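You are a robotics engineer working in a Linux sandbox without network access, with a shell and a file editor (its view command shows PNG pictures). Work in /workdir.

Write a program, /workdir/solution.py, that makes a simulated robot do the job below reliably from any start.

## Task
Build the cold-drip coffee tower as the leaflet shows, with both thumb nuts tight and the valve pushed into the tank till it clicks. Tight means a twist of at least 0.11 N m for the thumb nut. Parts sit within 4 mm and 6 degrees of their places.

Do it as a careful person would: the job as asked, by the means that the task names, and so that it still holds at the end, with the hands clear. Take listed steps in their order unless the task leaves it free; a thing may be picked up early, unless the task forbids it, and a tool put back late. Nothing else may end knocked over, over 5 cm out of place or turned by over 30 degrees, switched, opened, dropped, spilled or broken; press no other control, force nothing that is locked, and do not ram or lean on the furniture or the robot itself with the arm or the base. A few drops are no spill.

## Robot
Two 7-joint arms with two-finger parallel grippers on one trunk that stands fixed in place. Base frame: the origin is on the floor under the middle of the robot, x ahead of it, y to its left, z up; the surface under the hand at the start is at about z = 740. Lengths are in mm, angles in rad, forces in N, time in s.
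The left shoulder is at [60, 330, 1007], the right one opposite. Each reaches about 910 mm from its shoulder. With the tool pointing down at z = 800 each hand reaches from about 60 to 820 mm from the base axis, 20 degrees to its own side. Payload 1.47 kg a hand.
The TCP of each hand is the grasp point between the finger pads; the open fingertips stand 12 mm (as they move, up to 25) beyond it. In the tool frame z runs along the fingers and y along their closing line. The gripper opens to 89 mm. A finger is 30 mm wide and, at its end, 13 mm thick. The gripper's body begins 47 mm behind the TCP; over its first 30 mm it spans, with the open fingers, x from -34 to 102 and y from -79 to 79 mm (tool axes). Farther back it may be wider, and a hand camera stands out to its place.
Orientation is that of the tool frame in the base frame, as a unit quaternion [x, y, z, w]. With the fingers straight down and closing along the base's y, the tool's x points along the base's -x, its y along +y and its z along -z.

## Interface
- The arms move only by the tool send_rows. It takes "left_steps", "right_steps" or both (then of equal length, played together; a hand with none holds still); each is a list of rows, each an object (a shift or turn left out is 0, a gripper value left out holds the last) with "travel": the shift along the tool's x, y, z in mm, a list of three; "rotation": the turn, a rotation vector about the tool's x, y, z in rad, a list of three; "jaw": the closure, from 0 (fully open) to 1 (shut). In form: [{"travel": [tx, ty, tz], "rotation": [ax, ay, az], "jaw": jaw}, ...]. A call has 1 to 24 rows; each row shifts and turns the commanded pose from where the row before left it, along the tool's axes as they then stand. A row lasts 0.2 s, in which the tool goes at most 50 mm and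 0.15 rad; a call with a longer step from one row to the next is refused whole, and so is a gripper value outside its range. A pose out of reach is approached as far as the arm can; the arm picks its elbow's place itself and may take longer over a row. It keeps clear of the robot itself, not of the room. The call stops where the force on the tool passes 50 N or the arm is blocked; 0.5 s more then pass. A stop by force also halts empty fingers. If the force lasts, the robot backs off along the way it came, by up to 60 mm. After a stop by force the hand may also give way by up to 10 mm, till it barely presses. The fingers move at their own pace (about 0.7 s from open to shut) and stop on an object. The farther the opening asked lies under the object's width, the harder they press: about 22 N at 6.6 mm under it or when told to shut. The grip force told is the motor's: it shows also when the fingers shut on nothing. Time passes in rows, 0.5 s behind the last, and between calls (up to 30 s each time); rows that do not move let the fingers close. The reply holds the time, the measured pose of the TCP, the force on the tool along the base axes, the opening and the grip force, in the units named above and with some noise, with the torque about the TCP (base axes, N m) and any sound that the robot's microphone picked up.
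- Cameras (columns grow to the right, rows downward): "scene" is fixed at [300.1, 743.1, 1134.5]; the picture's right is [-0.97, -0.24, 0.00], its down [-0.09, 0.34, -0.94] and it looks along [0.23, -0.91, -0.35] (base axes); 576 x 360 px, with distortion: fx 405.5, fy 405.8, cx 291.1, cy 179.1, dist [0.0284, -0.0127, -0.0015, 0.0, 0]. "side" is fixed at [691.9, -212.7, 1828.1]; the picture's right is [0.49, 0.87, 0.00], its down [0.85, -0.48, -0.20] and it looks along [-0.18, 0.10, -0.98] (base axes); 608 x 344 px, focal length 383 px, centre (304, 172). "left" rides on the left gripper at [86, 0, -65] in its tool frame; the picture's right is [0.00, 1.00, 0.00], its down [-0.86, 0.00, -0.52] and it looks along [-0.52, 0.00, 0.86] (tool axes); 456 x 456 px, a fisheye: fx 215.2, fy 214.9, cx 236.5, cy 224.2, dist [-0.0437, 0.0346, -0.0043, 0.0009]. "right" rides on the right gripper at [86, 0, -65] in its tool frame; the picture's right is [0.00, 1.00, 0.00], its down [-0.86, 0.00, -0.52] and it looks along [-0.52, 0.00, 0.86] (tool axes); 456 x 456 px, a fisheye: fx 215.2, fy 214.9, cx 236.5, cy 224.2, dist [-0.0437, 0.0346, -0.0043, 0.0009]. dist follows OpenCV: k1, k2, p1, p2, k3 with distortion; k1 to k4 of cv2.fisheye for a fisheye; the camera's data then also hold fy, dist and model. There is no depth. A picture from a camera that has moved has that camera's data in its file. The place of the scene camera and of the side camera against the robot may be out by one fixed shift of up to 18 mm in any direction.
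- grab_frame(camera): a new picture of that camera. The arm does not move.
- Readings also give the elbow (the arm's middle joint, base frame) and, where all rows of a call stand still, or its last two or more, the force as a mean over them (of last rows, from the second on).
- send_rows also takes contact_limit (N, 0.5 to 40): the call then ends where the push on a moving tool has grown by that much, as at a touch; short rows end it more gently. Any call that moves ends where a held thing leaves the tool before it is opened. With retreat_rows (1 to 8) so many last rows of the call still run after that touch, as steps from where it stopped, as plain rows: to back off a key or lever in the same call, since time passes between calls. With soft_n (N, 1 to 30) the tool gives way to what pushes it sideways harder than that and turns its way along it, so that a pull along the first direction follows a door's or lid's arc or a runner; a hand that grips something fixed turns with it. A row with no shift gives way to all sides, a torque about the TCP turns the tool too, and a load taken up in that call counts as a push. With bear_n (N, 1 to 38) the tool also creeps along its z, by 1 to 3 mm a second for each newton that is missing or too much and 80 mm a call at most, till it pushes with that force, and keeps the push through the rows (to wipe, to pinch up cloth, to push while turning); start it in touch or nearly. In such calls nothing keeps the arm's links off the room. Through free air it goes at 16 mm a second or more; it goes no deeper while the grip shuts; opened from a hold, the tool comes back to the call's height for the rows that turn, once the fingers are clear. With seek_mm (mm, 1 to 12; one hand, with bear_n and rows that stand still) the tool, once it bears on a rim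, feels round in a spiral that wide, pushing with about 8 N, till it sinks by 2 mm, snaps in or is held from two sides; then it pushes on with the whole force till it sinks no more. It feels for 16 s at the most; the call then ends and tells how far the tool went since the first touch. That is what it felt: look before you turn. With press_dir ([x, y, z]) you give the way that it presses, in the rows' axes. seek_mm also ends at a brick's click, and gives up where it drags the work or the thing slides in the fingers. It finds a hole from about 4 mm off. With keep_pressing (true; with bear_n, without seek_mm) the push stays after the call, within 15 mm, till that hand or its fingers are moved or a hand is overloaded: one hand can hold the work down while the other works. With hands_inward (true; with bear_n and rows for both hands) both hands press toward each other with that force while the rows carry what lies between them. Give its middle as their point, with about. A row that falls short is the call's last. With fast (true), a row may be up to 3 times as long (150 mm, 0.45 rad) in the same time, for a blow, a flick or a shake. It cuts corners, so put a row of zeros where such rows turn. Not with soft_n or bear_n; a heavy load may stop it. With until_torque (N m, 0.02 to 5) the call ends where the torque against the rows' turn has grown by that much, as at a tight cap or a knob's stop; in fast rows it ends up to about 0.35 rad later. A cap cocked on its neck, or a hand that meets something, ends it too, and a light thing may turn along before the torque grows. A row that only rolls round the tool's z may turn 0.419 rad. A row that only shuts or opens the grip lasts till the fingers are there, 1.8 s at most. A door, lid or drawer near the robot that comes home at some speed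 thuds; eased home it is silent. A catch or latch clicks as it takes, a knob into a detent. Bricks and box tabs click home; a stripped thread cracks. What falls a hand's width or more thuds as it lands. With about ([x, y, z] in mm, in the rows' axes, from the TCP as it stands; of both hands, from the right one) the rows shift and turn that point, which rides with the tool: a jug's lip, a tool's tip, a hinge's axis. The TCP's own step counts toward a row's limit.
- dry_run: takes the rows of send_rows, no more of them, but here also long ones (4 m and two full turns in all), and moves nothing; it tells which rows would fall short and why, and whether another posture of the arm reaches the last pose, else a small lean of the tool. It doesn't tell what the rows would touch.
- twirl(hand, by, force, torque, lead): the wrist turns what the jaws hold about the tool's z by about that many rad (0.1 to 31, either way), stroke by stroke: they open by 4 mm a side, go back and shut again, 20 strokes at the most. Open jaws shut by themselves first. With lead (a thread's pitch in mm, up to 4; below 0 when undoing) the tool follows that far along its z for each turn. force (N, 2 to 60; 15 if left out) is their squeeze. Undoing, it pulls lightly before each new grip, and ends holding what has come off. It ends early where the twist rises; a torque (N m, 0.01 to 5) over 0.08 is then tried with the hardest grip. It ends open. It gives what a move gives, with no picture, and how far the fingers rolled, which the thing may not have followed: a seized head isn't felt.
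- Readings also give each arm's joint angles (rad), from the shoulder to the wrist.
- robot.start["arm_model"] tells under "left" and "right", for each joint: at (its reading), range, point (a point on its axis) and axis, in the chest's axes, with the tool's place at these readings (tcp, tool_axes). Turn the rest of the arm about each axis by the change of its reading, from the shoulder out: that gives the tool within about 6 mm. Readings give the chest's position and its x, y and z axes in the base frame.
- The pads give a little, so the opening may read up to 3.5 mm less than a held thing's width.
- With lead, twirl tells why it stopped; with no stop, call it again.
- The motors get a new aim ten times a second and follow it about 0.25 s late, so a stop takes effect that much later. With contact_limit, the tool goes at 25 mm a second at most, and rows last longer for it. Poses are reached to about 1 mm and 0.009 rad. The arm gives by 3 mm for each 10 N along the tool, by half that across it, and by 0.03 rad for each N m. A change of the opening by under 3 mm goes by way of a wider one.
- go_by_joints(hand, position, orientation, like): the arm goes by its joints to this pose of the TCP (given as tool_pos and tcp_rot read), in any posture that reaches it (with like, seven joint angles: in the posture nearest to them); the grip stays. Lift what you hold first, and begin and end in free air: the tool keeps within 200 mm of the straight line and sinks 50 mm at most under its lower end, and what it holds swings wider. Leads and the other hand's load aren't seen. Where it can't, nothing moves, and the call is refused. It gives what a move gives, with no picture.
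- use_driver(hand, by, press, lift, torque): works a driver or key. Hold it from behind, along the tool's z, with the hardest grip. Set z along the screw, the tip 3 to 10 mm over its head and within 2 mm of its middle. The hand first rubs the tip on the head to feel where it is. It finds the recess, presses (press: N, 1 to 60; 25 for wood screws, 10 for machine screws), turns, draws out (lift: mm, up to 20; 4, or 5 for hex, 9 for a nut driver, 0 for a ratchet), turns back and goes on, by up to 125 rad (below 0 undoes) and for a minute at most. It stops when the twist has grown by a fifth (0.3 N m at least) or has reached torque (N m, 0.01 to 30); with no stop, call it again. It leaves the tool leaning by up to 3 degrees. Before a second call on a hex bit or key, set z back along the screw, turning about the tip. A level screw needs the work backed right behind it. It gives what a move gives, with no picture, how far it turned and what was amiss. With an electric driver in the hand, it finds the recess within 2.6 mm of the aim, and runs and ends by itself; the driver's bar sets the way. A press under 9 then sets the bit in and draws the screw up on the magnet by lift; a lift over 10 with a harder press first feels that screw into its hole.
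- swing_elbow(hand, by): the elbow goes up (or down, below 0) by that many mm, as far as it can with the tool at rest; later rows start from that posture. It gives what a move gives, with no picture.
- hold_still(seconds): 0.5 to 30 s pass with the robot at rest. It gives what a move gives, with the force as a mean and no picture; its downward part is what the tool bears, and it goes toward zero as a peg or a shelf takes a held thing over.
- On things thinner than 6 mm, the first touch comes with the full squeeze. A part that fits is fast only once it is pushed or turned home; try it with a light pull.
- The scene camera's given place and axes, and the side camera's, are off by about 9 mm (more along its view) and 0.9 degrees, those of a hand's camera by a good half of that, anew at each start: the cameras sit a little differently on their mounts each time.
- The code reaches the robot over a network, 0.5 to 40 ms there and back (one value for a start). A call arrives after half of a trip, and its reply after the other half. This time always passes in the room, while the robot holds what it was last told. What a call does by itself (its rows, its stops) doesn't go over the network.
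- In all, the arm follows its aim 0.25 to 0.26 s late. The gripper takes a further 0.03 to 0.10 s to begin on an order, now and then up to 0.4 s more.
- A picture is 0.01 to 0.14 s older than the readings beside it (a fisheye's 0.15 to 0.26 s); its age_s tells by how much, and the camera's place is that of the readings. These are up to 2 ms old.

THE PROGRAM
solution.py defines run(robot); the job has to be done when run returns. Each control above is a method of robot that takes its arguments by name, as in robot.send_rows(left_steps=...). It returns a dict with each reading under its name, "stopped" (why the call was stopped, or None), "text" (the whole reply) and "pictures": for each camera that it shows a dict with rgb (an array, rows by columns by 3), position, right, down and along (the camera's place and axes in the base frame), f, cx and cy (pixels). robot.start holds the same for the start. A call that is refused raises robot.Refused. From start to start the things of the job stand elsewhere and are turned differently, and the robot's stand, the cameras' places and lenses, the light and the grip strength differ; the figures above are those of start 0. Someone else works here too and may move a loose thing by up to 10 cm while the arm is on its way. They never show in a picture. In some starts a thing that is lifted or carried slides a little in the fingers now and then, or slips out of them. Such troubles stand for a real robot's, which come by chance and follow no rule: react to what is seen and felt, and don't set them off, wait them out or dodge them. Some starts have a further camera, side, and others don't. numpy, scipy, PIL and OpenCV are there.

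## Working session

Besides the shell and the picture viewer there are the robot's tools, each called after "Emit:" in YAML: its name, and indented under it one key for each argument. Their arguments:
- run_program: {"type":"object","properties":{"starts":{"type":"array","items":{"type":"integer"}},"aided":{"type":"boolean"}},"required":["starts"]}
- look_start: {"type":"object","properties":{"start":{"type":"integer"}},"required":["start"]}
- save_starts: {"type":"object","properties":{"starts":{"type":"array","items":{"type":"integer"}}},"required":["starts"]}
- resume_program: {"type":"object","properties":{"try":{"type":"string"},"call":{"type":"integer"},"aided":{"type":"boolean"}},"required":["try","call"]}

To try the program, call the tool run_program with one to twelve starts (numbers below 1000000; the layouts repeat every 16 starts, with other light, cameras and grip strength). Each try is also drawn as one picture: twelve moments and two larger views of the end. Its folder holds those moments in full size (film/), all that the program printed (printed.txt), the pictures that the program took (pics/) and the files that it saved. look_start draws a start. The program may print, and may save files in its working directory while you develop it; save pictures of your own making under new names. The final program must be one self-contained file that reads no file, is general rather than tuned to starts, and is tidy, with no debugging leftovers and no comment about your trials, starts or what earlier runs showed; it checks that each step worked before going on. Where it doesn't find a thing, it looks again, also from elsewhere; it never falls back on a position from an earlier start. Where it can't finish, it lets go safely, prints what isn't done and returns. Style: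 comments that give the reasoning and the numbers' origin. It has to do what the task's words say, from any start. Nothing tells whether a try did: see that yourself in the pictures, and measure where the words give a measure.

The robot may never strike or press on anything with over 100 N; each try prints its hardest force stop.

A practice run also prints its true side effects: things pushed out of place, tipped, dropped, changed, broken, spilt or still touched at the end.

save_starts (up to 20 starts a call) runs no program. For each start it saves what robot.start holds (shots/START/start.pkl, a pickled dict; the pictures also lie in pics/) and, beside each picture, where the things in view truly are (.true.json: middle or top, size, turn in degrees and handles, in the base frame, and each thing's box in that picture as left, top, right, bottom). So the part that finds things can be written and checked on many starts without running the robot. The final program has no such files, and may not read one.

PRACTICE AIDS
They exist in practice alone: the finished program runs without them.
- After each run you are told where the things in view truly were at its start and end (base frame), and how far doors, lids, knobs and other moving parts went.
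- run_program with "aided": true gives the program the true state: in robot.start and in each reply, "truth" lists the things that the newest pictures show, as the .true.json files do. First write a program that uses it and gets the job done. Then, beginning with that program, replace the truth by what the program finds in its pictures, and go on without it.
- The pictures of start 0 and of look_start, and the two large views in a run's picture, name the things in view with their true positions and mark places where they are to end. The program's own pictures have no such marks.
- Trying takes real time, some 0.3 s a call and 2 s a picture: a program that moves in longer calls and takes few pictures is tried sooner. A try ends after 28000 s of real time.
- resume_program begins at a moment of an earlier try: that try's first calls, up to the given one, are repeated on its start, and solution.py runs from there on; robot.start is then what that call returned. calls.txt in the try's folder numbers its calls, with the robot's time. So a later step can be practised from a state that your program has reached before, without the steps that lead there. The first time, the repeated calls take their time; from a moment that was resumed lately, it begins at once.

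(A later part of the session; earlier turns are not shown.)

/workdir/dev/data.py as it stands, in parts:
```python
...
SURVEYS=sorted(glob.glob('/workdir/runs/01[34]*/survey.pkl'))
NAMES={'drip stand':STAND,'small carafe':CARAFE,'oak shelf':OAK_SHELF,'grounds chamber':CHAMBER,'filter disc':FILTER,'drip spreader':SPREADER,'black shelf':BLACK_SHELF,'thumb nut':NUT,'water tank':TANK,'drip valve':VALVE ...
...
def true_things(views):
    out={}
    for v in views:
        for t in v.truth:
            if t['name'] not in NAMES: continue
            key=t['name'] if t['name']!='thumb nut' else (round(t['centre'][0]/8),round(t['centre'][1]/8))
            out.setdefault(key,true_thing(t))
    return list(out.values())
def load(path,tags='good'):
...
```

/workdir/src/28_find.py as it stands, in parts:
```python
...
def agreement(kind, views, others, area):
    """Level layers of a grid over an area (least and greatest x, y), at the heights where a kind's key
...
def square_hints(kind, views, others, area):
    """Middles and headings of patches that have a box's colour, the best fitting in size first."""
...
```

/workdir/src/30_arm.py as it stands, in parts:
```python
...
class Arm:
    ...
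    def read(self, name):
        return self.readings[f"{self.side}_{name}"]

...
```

View /workdir/start0/pics/000_side.png

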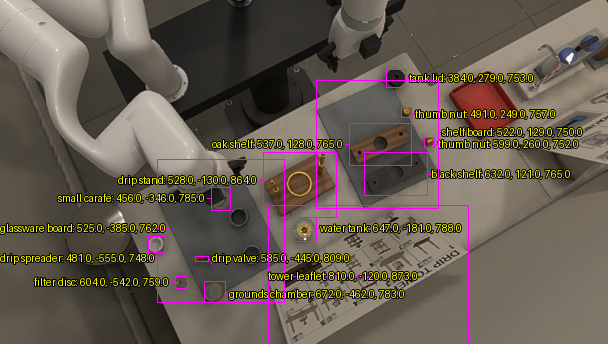

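View /workdir/start0/pics/000_scene.png

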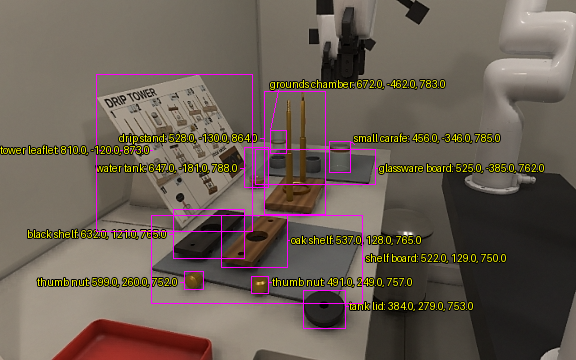

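```bash
cd /workdir; export OMP_NUM_THREADS=1 OPENBLAS_NUM_THREADS=1; time python dev/t15.py "[(1,BLACK_SHELF),(3,NUT),(9,NUT)]"
```

```text
1 black shelf [742.0, 177.0, 765.0] 0 hints [  1.   3.   9. 264.  73.] true 0.43 [0.24 0.72 0.79] []
3 thumb nut [509.0, 303.0, 753.0] 90 hints [124.   2. 384. 583.] true 0.27 [0.12 0.9  0.62] [(0.29, 0, array([ 1.,  0., -4.])), (0.28, 89, array([ 3.,  1., -3.]))]
3 thumb nut [399.0, 251.0, 757.0] 0 hints [  3. 121. 383. 550.] true 0.49 [0.35 0.71 0.68] [(0.51, 0, array([ 1., -1., -0.]))]
9 thumb nut [428.0, 160.0, 757.0] 0 hints [ 62.   1. 365. 483.] true 0.44 [0.25 0.68 0.79] [(0.42, 0, array([-0., -0.,  0.])), (0.32, 90, array([1., 1., 1.]))]
9 thumb nut [485.0, 184.0, 757.0] 0 hints [  1.  61. 370. 477.] true 0.50 [0.3  0.73 0.82] [(0.49, 0, array([-0., -0.,  0.]))]
real	0m10.277s
user	0m9.480s
sys	0m0.513s
```

View /workdir/view/t15.png

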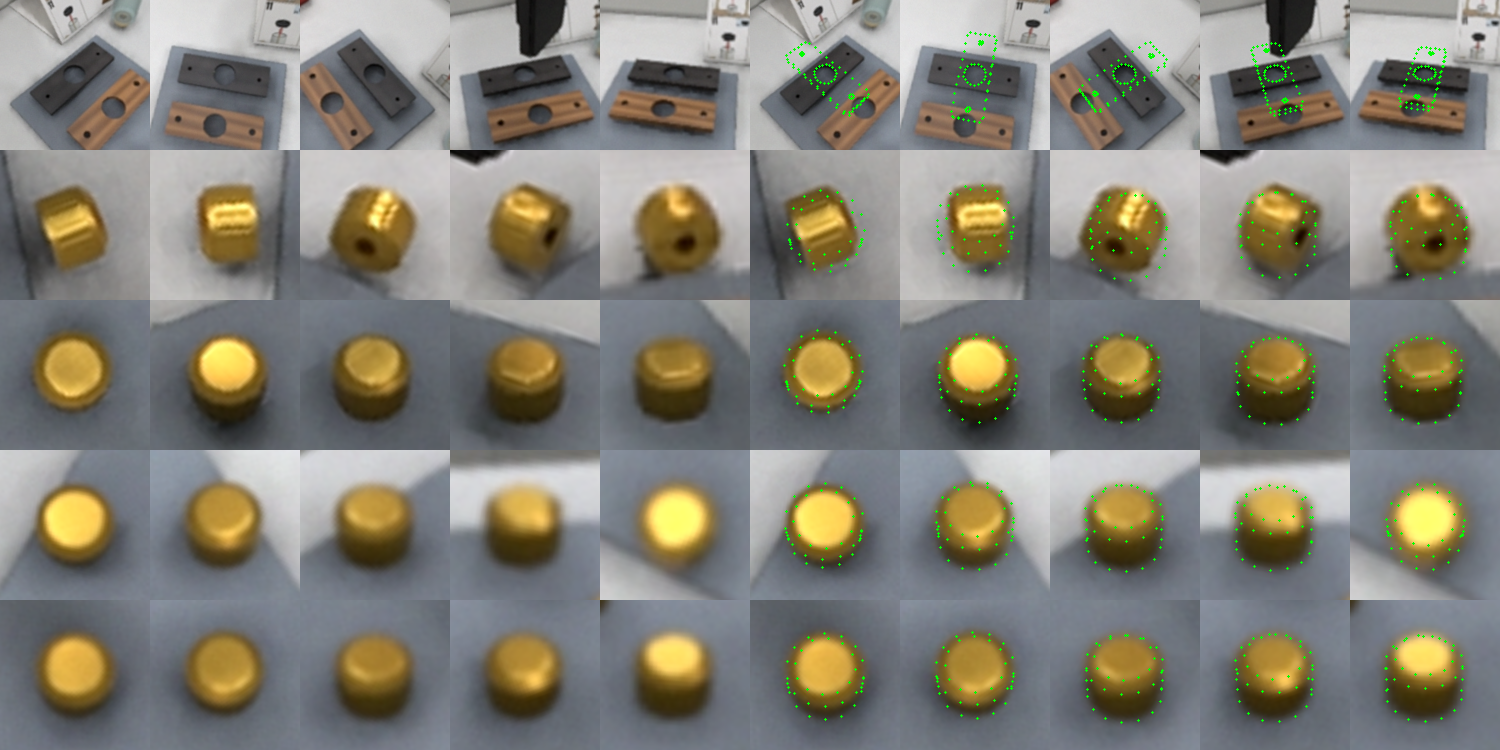

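```bash
cd /workdir; export OMP_NUM_THREADS=1 OPENBLAS_NUM_THREADS=1; cat > /tmp/a.py <<'P'
exec(open('/workdir/dev/t14.py').read().split("if __name__")[0])
for pts in ([[0,0],[56,0],[56,168],[0,168],[20,0]],[[0,0],[168,0],[168,56],[0,56]]):
    r=cv2.minAreaRect(np.array(pts,np.float32)); print(r,cv2.boxPoints(r))
cams,views=load(SURVEYS[1]); T=true_things(views); known=[t for t in T if t.kind in (GLASS_BOARD,SHELF_BOARD,STAND,OAK_SHELF)]
views=[v for v in views if v.tag=='high']
print(square_hints(BLACK_SHELF,views,known,(400,-600,1000,720)))
for points, share in agreement(BLACK_SHELF, views, known, (600,0,900,350)):
    patches = (cv2.blur(share, (3, 3)) > 0.55).astype(np.uint8)
    for contour in cv2.findContours(patches, cv2.RETR_EXTERNAL, cv2.CHAIN_APPROX_NONE)[0]:
        r=cv2.minAreaRect(points[contour[:, 0, 1], contour[:, 0, 0], :2].astype(np.float32)); print(r)
P
python /tmp/a.py
```

```text
((28.0, 84.0), (168.0, 56.0), 90.0) [[ -0.   0.]
 [ 56.   0.]
 [ 56. 168.]
 [  0. 168.]]
((84.0, 28.0), (56.0, 168.0), 90.0) [[ -0.   0.]
 [168.   0.]
 [168.  56.]
 [  0.  56.]]
[array([734.  , 176.  ,  -3.14]), array([742.  , 176.  ,  -3.14]), array([738.  , 178.  ,  -1.57]), array([735.04, 104.5 ,  -0.07]), array([739.11, 104.59,  -0.07]), array([550.  , 356.  ,  -1.57])]
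((746.0, 250.0), (28.0, 60.0), 90.0)
((742.0, 176.0), (56.0, 60.0), 90.0)
((739.1062622070312, 104.5929183959961), (35.122032165527344, 64.65646362304688), 86.18592071533203)
((743.1293334960938, 248.6823272705078), (30.06502914428711, 60.13005828857422), 85.60128784179688)
((738.0, 178.0), (60.0, 60.0), 90.0)
((735.0355224609375, 104.49744415283203), (35.6235237121582, 64.12234497070312), 85.91438293457031)
((740.0, 246.0), (28.0, 56.0), 90.0)
((734.0, 176.0), (56.0, 60.0), 90.0)
((732.0, 108.0), (32.0, 56.0), 90.0)
```

```bash
cd /workdir; export OMP_NUM_THREADS=1 OPENBLAS_NUM_THREADS=1; cat > /tmp/a.py <<'P'
exec(open('/workdir/dev/data.py').read())
import json
for i in range(16):
    T={}
    for f in glob.glob(f'/workdir/shots/{i}/pics/*.true.json'):
        d=json.load(open(f)); d=d if isinstance(d,list) else d.get('things',d)
        for t in d:
            if t['name'] in NAMES: T[t['name'] if t['name']!='thumb nut' else str(round(t['centre'][0]/8))+str(round(t['centre'][1]/8))]=t
    st=T['drip stand']; a=math.radians(st['yaw']); c=np.array(st['centre'][:2]); r=[c+s*66*np.array([math.cos(a),math.sin(a)]) for s in (-1,1)]
    dl=lambda p:int(np.linalg.norm(np.array(p[:2])-[60,330])); dr=lambda p:int(np.linalg.norm(np.array(p[:2])-[60,-330]))
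    print(i,'stand',c,st['yaw'],'L',dl(c),'R',dr(c),'rods',[(dl(p),dr(p)) for p in r],' '.join('%s(%d,%d)%s'%(t['name'].split()[-1][:4] if 'shelf' not in t['name'] else t['name'][:3],dl(t['centre']),dr(t['centre']),'/%d'%t['tilt'] if t['tilt']>3 else '') for n,t in sorted(T.items()) if NAMES[t['name']] not in (STAND,GLASS_BOARD,SHELF_BOARD,LEAFLET,TRAY)))
P
python /tmp/a.py; ls shots/0 shots/0/pics; python -c "
import pickle; s=pickle.load(open('/workdir/shots/0/start.pkl','rb')); print(s['arm_model']['left'])"
```

```text
0 stand [ 528. -130.] -90.0 L 656 R 508 rods [(611, 538), (704, 486)] nut(438,721) nut(543,799)/90 bla(608,728) spre(980,477) valv(936,537) disc(1027,583) cham(1000,626) oak(518,661) cara(783,396) lid(327,689)/12 tank(778,605)
1 stand [588. -99.] -24.0 L 680 R 576 rods [(616, 534), (744, 622)] nut(493,657) nut(566,875) bla(698,849) spre(975,548) valv(957,628) disc(1027,647) cham(882,710) oak(605,778) cara(970,685) lid(489,844) tank(782,771)
2 stand [ 557. -139.] 95.0 L 683 R 532 rods [(733, 518), (635, 554)] nut(303,640) nut(420,763) bla(553,709) spre(959,426) valv(901,483) disc(898,323) cham(786,465) oak(464,642) cara(766,368) lid(353,561) tank(934,540)
3 stand [ 438. -105.] 59.0 L 576 R 439 rods [(599, 383), (559, 499)] nut(348,672) nut(449,776)/90 bla(553,725) spre(973,522)/28 valv(908,488) disc(871,389) cham(670,603) oak(463,659) cara(677,236)/12 lid(347,494)/18 tank(780,490)
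4 stand [636. -65.] -4.0 L 698 R 634 rods [(642, 577), (756, 692)] nut(462,648) nut(534,739) bla(713,828) spre(832,420) valv(970,632) disc(956,571) cham(871,609) oak(622,752) cara(977,708) lid(491,835) tank(846,686)
5 stand [596.  14.] -23.0 L 622 R 636 rods [(556, 602), (687, 676)] nut(395,793)/26 nut(518,801) bla(680,886) spre(954,701) valv(919,625) disc(998,653) cham(715,566) oak(586,816) cara(883,464)/11 lid(430,660) tank(849,559)
6 stand [ 560. -203.] -19.0 L 730 R 515 rods [(673, 462), (789, 572)] nut(407,462)/90 nut(436,625) bla(604,723) spre(964,617) valv(977,550) disc(906,538) cham(799,397) oak(518,649) cara(1036,542) lid(445,553) tank(935,472)
7 stand [ 701. -114.] 172.0 L 779 R 676 rods [(839, 736), (721, 618)] nut(460,693) nut(649,939) bla(743,887) spre(984,547) valv(990,678) disc(900,601) cham(1067,703) oak(651,811) cara(766,501) lid(539,738) tank(935,558)
8 stand [554. -79.] 0.0 L 641 R 554 rods [(592, 496), (693, 613)] nut(361,650)/27 nut(490,690) bla(650,792) spre(866,379)/32 valv(941,585) disc(734,383) cham(936,526) oak(561,716) cara(948,638) lid(490,822) tank(821,647)
9 stand [508. -64.] 8.0 L 596 R 521 rods [(555, 460), (641, 582)] nut(405,612) nut(449,666) bla(651,785) spre(913,492) valv(965,586) disc(975,454) cham(831,609) oak(561,711) cara(745,372) lid(428,764) tank(721,530)
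10 stand [468. -52.] 86.0 L 558 R 493 rods [(602, 455), (519, 537)] nut(352,548)/21 nut(390,760)/30 bla(590,778) spre(1021,641) valv(874,535) disc(820,527) cham(957,525)/72 oak(498,711) cara(801,454) lid(414,635) tank(773,572)
11 stand [ 565. -227.] -83.0 L 751 R 515 rods [(698, 524), (806, 514)] nut(515,718) nut(581,653) bla(732,772) spre(1064,578) valv(1075,660) disc(1050,618) cham(1019,651) oak(646,690) cara(1152,680) lid(466,591) tank(804,666)
12 stand [471. -57.] 179.0 L 564 R 493 rods [(614, 549), (517, 440)] nut(351,751) nut(363,677) bla(604,771) spre(896,616) valv(895,529) disc(950,485) cham(1010,688)/72 oak(512,703) cara(760,420) lid(347,577)/15 tank(680,627)
13 stand [ 587. -181.] 52.0 L 734 R 547 rods [(743, 495), (729, 602)] nut(420,703) nut(644,832)/32 bla(721,793) spre(882,494) valv(1035,648) disc(814,402)/22 cham(833,701) oak(632,715) cara(1057,613)/18 lid(529,644) tank(1087,748)
14 stand [ 561. -211.] -93.0 L 737 R 514 rods [(692, 537), (784, 500)] nut(470,648) nut(516,709) bla(732,772) spre(1070,614) valv(1075,660) disc(1093,555) cham(855,497) oak(646,690) cara(938,454) lid(578,614) tank(922,675)
15 stand [ 524. -173.] 120.0 L 684 R 489 rods [(748, 506), (620, 481)] nut(513,621) nut(536,792) bla(667,755) spre(812,435) valv(1005,598) disc(1067,620)/19 cham(857,667) oak(579,679) cara(928,531) lid(463,543) tank(781,664)
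shots/0:
pics
start.pkl

shots/0/pics:
000_left.json
000_left.png
000_left.true.json
000_right.json
000_right.png
000_right.true.json
000_scene.json
000_scene.png
000_scene.true.json
000_side.json
000_side.png
000_side.true.json
{'at': [0.73583, -0.25063, -0.07365, 2.02266, -0.01868, 1.36886, -2.47296], 'range': [[-3.05433, 3.05433], [-2.02458, 2.05949], [-3.05433, 3.05433], [-0.05236, 3.15905], [-3.05433, 3.05433], [-1.65806, 3.10669], [-3.05433, 3.05433]], 'point': [[60.0, 330.0, 0.0], [60.0, 330.0, 0.0], [6.1, 378.8, 283.9], [46.3, 347.6, 296.8], [322.8, 131.2, 304.0], [322.8, 131.2, 304.0], [382.5, 84.1, 207.0]], 'axis': [[0.0, 0.0, -1.0], [0.6712, 0.7413, 0.0], [0.1838, -0.1664, -0.9688], [0.6165, 0.7871, -0.0182], [-0.769, 0.607, 0.2006], [0.6196, 0.785, 0.0], [0.0001, 0.0, 1.0]], 'slides': [False, False, False, False, False, False, False], 'tcp': [382.5, 84.1, 57.2], 'tool_axes': [[-1.0, -0.0005, 0.0001], [-0.0005, 1.0, 0.0], [-0.0001, 0.0, -1.0]]}
```

```bash
cd /workdir; cat runs/013_start16/printed.txt runs/013_start2[0-3]/printed.txt | cut -c1-230; grep -c go_by runs/013*/calls.txt; sed -n 1,12p runs/013_start16/calls.txt; grep -n -i "heard" -r runs/00[5-9]*/printed.txt | cut -c1-300 | head
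```

```text
real 141.520081281662
real 143.20254254341125
real 136.3801543712616
right 2 cpu 0.0 t 69.5 dq 0.02 [ 2.9  -2.75  0.2 ] None  
real 140.48892307281494
real 128.00012135505676
runs/013_start16/calls.txt:5
runs/013_start17/calls.txt:6
runs/013_start18/calls.txt:4
runs/013_start19/calls.txt:6
runs/013_start20/calls.txt:7
runs/013_start21/calls.txt:3
runs/013_start22/calls.txt:4
runs/013_start23/calls.txt:4
runs/013_start24/calls.txt:5
runs/013_start25/calls.txt:5
runs/013_start26/calls.txt:7
runs/013_start27/calls.txt:5
1 0.8 s send_rows
2 5.2 s send_rows
3 6.7 s go_by_joints
4 8.3 s send_rows
5 8.3 s grab_frame
6 9.3 s hold_still
7 9.3 s grab_frame
8 12.1 s send_rows
9 12.1 s grab_frame
10 13.1 s hold_still
11 13.1 s grab_frame
12 15.9 s send_rows
runs/007_start25/printed.txt:12:  open t 53.6 p [ 507.6  -79.4 1007.8] e [-0.5  1.1  0. ] F [0.1, 1.0, 0.4] T [0.01, 0.02, 0.03] gap 75.4 0.2 ['heard: thud']
runs/007_start25/printed.txt:38:  open t 173.8 p [ 509.1  -63.2 1008.3] e [0.  0.1 0. ] F [-0.1, 1.4, -0.5] T [-0.02, -0.04, 0.01] gap 75.1 0.0 ['heard: thud']
runs/008_start25/printed.txt:42:  twirl t 230.0 p [ 573.7  -59.3 1026.2] e [0. 0. 0.] F [-0.2, 0.8, -0.4] T [0.0, 0.02, 0.04] gap 0.0 22.6 ['heard: thud', 'fingers rolled: 5.061', 'strokes: 3', 'stopped: the grip shut on nothing']
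runs/008_start25/printed.txt:49:heard: thud
runs/009_start25/printed.txt:19:  open t 114.7 p [ 601.4 -142.4  945.6] e [ 0.4 -1.1 -0.1] F [0.1, -0.5, 0.3] T [0.0, 0.0, 0.0] gap 19.3 0.1 ['heard: thud']
```

```bash
cd /workdir; cat runs/009_start41/printed.txt | cut -c1-200 | head -90; ls runs/009_start41 | head -20
```

```text
small carafe grip t 10.5 p [ 432.  -315.9  817.8] e [-0.9   0.1  -0.09] F [0.3, -1.1, 0.0] T [0.01, -0.03, -0.01] gap 56.2 23.2 []
  hold [ 9153.5 -2999.6 61140.2] 24.0 21
  try 0 0 0 foot at -60673.1 False [-0.6, -0.4, -0.3] [0.03, 0.03, -0.01] False
  open t 1168.0 p [-302.9 -527.5 1207.1] e [0. 0. 0.] F [0.1, -0.4, 0.8] T [0.0, 0.0, 0.02] gap 68.0 0.1 []
  now [-8645.0, 2935.0, -59965.0] [-60750. -60660.] 24.0 21 (array([508., -64., 740.]), 8.0)
oak shelf grip t 1185.7 p [589.8 129.8 779.8] e [-0.    0.3   0.44] F [0.4, 0.1, 0.0] T [-0.02, -0.03, -0.01] gap 58.1 23.6 []
  hold [15.3  2.1 19.8] 8.0 0
  try 0 0 0 foot at 134.9 False [-0.6, -0.6, 1.5] [0.0, 0.12, -0.05] False
  open t 1204.8 p [523.5 -61.3 894.7] e [0.5 1.1 1.9] F [-0.4, 0.0, -0.1] T [0.02, 0.0, 0.0] gap 68.3 0.1 []
  now [508.0, -64.0, 880.0] [135. 146.] 8.0 0 (array([508., -64., 740.]), 8.0)
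grounds chamber grip t 1222.5 p [ 664.  -240.7  809. ] e [-0.8  -0.6   0.39] F [0.1, 0.0, -0.4] T [-0.02, 0.02, 0.0] gap 39.4 23.9 []
  hold [-0.4  0.1 69.6] -162.0 0
  try 0 0 0 foot at 112.5 True [0.4, 0.3, -1.1] [0.02, -0.01, -0.02] False
  try 1 0.4 1.1 foot at 112.7 True [-0.3, 1.0, -0.8] [0.03, -0.01, 0.03] False
  try 2 -0.8 0.9 foot at 112.3 True [-0.5, -0.2, 1.3] [0.02, 0.02, 0.0] False
  open t 1242.1 p [506.7 -63.  921.8] e [ 0.   0.  -0.1] F [0.5, -0.3, 0.3] T [-0.01, 0.0, -0.01] gap 49.5 0.1 []
  now [507.0, -63.0, 885.0] [110. 180.] -161.0 0 (array([508., -64., 740.]), 8.0)
filter disc grip t 1256.5 p [ 449.5 -563.9  793. ] e [-0.5  -0.1  -1.18] F [0.6, 0.1, 0.5] T [-0.02, -0.01, -0.01] gap 12.1 24.1 []
  hold [-0.1 -0.2 53.3] 148.0 0
  try 0 0 0 foot at 152.1 False [0.3, -1.2, -0.7] [0.02, -0.01, -0.05] False
  open t 1268.5 p [505.5 -62.5 945.4] e [-0.2 -0.6  0.1] F [0.3, -0.4, 0.0] T [0.0, -0.03, 0.02] gap 19.8 0.1 []
  now [505.0, -63.0, 890.0] [131. 169.] 156.0 0 (array([508., -64., 740.]), 8.0)
go None [-0.25  0.04  0.01  1.78 -0.    1.32 -2.34] [ 0.02  0.05 -0.26  1.77  0.01  1.32 -2.34] [0.8 1.4 0.1]
drip spreader grip t 1280.9 p [ 538.  -447.9  779.9] e [-0.7   0.7   0.45] F [0.0, -0.4, 0.5] T [0.02, 0.04, 0.0] gap 41.3 24.1 []
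  hold [ 0.1  0.2 31.9] 47.0 0
  try 0 0 0 foot at 172.7 False [-1.2, -0.3, 3.6] [0.0, -0.04, -0.01] False
  open t 1293.1 p [507.2 -64.3 943. ] e [ 0.6 -0.   0.1] F [0.3, 0.3, 0.1] T [-0.01, -0.02, -0.01] gap 53.4 0.1 []
  now [507.0, -64.0, 921.0] [173. 190.] 47.0 0 (array([508., -64., 740.]), 8.0)
black shelf grip t 1306.3 p [684.7 144.8 777.3] e [ 0.3  -0.1  -0.53] F [0.1, 0.8, -0.2] T [0.02, -0.03, 0.01] gap 57.9 24.1 []
  hold [ 0.9 -0.3 17.6] 8.0 0
  try 0 0 0 foot at 224.6 False [2.8, -0.6, 1.6] [0.01, 0.06, -0.02] False
  open t 1317.6 p [507.4 -64.5 980. ] e [-0.1 -0.6 -0.6] F [-0.1, 0.1, -0.5] T [-0.01, 0.01, 0.02] gap 69.9 0.0 []
  now [507.0, -65.0, 970.0] [225. 236.] 8.0 0 (array([508., -64., 740.]), 8.0)
thumb nut grip t 1329.5 p [428.8 159.7 775.5] e [ 0.   -0.4   0.06] F [0.1, -0.1, -0.1] T [-0.01, 0.01, 0.01] gap 24.9 24.2 []
  hold [-0.3 -0.5 27.5] 84.0 0
  try 0 0 0 foot at 241.7 True [-0.5, 1.2, -1.5] [0.0, 0.05, 0.01] False
  twirl t 1400.4 p [ 573.6  -54.4 1007.6] e [0. 0. 0.] F [0.6, -0.3, 0.0] T [-0.01, -0.01, 0.03] gap 37.8 0.0 ['fingers rolled: 14.992', 'strokes: 7']
   {'name': 'thumb nut', 'centre': [573.0, -54.0, 989.0], 'size': [25.0, 25.0, 18.0], 'yaw': -58.0, 'tilt': 0, 'foot_top_z': [980.0, 998.0]} (array([508., -64., 740.]), 8.0)
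  twirl t 1451.4 p [ 573.5  -54.  1005.2] e [0. 0. 0.] F [-0.3, 0.3, -0.3] T [0.02, 0.0, 0.0] gap 37.7 0.1 ['fingers rolled: 14.992', 'strokes: 6']
   {'name': 'thumb nut', 'centre': [574.0, -54.0, 986.0], 'size': [25.0, 25.0, 18.0], 'yaw': 156.0, 'tilt': 0, 'foot_top_z': [977.0, 995.0]} (array([508., -63., 740.]), 8.0)
  twirl t 1495.7 p [ 574.8  -54.6 1004.1] e [0. 0. 0.] F [-0.6, 0.2, 0.2] T [0.02, 0.01, -0.02] gap 37.7 0.2 ['fingers rolled: 7.592', 'strokes: 5', 'stopped: the twist at the wrist rose to the torque
   {'name': 'thumb nut', 'centre': [574.0, -54.0, 985.0], 'size': [25.0, 25.0, 18.0], 'yaw': 66.0, 'tilt': 0, 'foot_top_z': [976.0, 994.0]} (array([509., -64., 740.]), 8.0)
  open t 1496.7 p [ 574.8  -54.6 1004.1] e [0. 0. 0.] F [0.5, -0.2, 0.3] T [0.0, 0.0, 0.03] gap 44.7 0.0 []
  now [574.0, -54.0, 985.0] [236. 254.] 66.0 0 (array([509., -64., 740.]), 8.0)
thumb nut grip t 1507.0 p [485.6 183.6 775.7] e [ 0.8  -1.6  -0.74] F [-0.2, 0.2, 0.4] T [0.02, -0.02, -0.01] gap 24.8 24.1 []
  hold [-0.5 -0.5 28.1] 40.0 1
  try 0 0 0 foot at 241.6 False [-0.5, 0.6, -0.7] [-0.02, -0.02, -0.02] False
  twirl t 1575.0 p [ 443.2  -72.5 1006.7] e [0. 0. 0.] F [0.5, 0.5, 0.2] T [-0.01, 0.02, 0.0] gap 37.2 0.1 ['fingers rolled: 14.992', 'strokes: 7']
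   {'name': 'thumb nut', 'centre': [443.0, -72.0, 989.0], 'size': [25.0, 25.0, 18.0], 'yaw': -95.0, 'tilt': 0, 'foot_top_z': [980.0, 998.0]} (array([508., -63., 740.]), 8.0)
  twirl t 1624.9 p [ 442.3  -71.9 1004.6] e [0. 0. 0.] F [0.5, 0.6, 0.0] T [-0.04, -0.02, 0.02] gap 37.2 0.0 ['fingers rolled: 14.992', 'strokes: 6']
   {'name': 'thumb nut', 'centre': [442.0, -72.0, 986.0], 'size': [25.0, 25.0, 18.0], 'yaw': 126.0, 'tilt': 0, 'foot_top_z': [977.0, 995.0]} (array([507., -62., 740.]), 8.0)
  twirl t 1669.3 p [ 441.7  -71.6 1002.7] e [0. 0. 0.] F [0.1, -0.3, -0.7] T [-0.03, 0.01, 0.01] gap 37.2 0.1 ['fingers rolled: 8.029', 'strokes: 5', 'stopped: the twist at the wrist rose to the torqu
   {'name': 'thumb nut', 'centre': [442.0, -71.0, 985.0], 'size': [25.0, 25.0, 18.0], 'yaw': 21.0, 'tilt': 0, 'foot_top_z': [976.0, 994.0]} (array([507., -62., 740.]), 8.0)
  open t 1670.2 p [ 441.8  -71.6 1002.7] e [0.1 0.  0. ] F [0.4, -0.4, -0.1] T [0.0, -0.03, -0.02] gap 44.5 0.0 []
  now [442.0, -71.0, 985.0] [236. 254.] 21.0 0 (array([507., -62., 740.]), 8.0)
water tank grip t 1684.2 p [ 569.1 -180.9  823.1] e [-0.4  -1.2   0.15] F [0.1, -1.3, -0.6] T [0.02, 0.02, 0.02] gap 57.6 23.5 []
  hold [-0.2 -0.4 82.9] 106.0 0
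  try 0 0 0 foot at 220.8 True [-0.4, 0.1, -2.3] [0.0, 0.02, -0.01] False
  try 1 0.4 1.1 foot at 221.0 True [-1.2, -0.9, -0.9] [-0.03, 0.01, 0.05] False
  try 2 -0.8 0.9 foot at 220.4 True [0.8, -1.1, -1.8] [-0.02, -0.03, -0.01] False
  try 3 -1.2 -0.2 foot at 209.4 True [0.0, 0.2, 0.0] [-0.02, 0.01, 0.03] False
  open t 1705.2 p [ 506.6  -61.5 1032.3] e [0. 0. 0.] F [0.8, 0.3, 0.0] T [-0.03, 0.0, 0.03] gap 75.3 0.1 []
  now [507.0, -61.0, 997.0] [209. 306.] 106.0 0 (array([508., -61., 740.]), 9.0)
drip valve grip t 1715.3 p [ 634.3 -444.7  873.4] e [0.4  0.9  0.52] F [0.1, 0.3, 0.5] T [0.0, -0.02, -0.04] gap 11.9 24.1 []
  hold [ -0.2  -2.1 124.6] -114.0 1
  try 0 0 0 foot at 216.8 True [-0.3, 0.7, 0.3] [0.01, -0.03, -0.01] True
  bear 4 t 1732.5 p [ 507.4  -63.  1081.4] e [0. 0. 0.] F [-1.1, 0.2, 3.8] T [-0.04, 0.07, 0.0] gap 11.6 23.7 []
   {'name': 'drip valve', 'centre': [507.0, -62.0, 1019.0], 'size': [12.0, 12.0, 123.0], 'yaw': -114.0, 'tilt': 0, 'foot_top_z': [957.0, 1080.0]}
  bear 7 t 1734.0 p [ 507.4  -63.  1081.4] e [0. 0. 0.] F [-1.7, -0.1, 6.8] T [-0.08, 0.14, 0.02] gap 11.6 23.8 []
   {'name': 'drip valve', 'centre': [507.0, -62.0, 1019.0], 'size': [12.0, 12.0, 123.0], 'yaw': -114.0, 'tilt': 0, 'foot_top_z': [957.0, 1080.0]}
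  bear 10 t 1735.5 p [ 507.4  -63.1 1081.3] e [0. 0. 0.] F [-2.2, 0.0, 8.9] T [-0.09, 0.16, 0.01] gap 11.6 24.2 []
   {'name': 'drip valve', 'centre': [507.0, -62.0, 1019.0], 'size': [12.0, 12.0, 123.0], 'yaw': -114.0, 'tilt': 0, 'foot_top_z': [957.0, 1080.0]}
  bear 14 t 1737.1 p [ 507.5  -63.  1081.3] e [0. 0. 0.] F [-2.5, -0.2, 13.4] T [-0.09, 0.16, 0.0] gap 11.6 24.0 []
   {'name': 'drip valve', 'centre': [507.0, -62.0, 1019.0], 'size': [12.0, 12.0, 123.0], 'yaw': -114.0, 'tilt': 0, 'foot_top_z': [957.0, 1080.0]}
  bear 18 t 1738.6 p [ 507.3  -62.7 1077.9] e [0. 0. 0.] F [-4.0, -0.6, 14.4] T [-0.05, 0.18, -0.02] gap 11.6 23.7 []
   {'name': 'drip valve', 'centre': [507.0, -62.0, 1019.0], 'size': [12.0, 12.0, 123.0], 'yaw': -114.0, 'tilt': 0, 'foot_top_z': [957.0, 1080.0]}
  open t 1740.1 p [ 507.2  -62.7 1078. ] e [-0.1  0.   0.1] F [-0.2, 0.0, -0.2] T [0.02, 0.0, 0.04] gap 40.4 0.0 []
  now [507.0, -62.0, 1019.0] [217. 340.] -114.0 0 (array([508., -61., 740.]), 9.0)
tank lid grip t 1752.3 p [487.8 303.4 768.4] e [0.9  0.7  0.34] F [-0.3, 0.3, 0.0] T [-0.04, -0.01, 0.0] gap 57.7 23.6 []
  hold [-0.4 -1.2 28.9] 21.0 0
  try 0 0 0 foot at 298.7 False [0.3, 0.3, 1.0] [0.0, 0.05, 0.01] False
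  open t 1766.7 p [ 507.3  -62.7 1065.5] e [ 0.2 -0.4 -0.4] F [-0.4, -0.1, 0.3] T [0.0, 0.01, -0.04] gap 72.0 0.1 []
  now [508.0, -62.0, 1047.0] [299. 316.] 21.0 0 (array([508., -61., 740.]), 9.0)
real 1927.5182602405548
calls.txt
film
film.png
pics
printed.txt
snap_000_carafe_pre.pkl
snap_001_carafe_own.pkl
snap_002_carafe_hover.pkl
snap_003_carafe_in.pkl
snap_004_carafe_after.pkl
snap_005_shelf_pre.pkl
snap_006_shelf_own.pkl
snap_007_shelf_hover.pkl
snap_008_shelf_in.pkl
snap_009_shelf_after.pkl
snap_010_chamber_pre.pkl
snap_011_chamber_own.pkl
snap_012_chamber_hover.pkl
snap_013_chamber_in.pkl
snap_014_chamber_after.pkl
```

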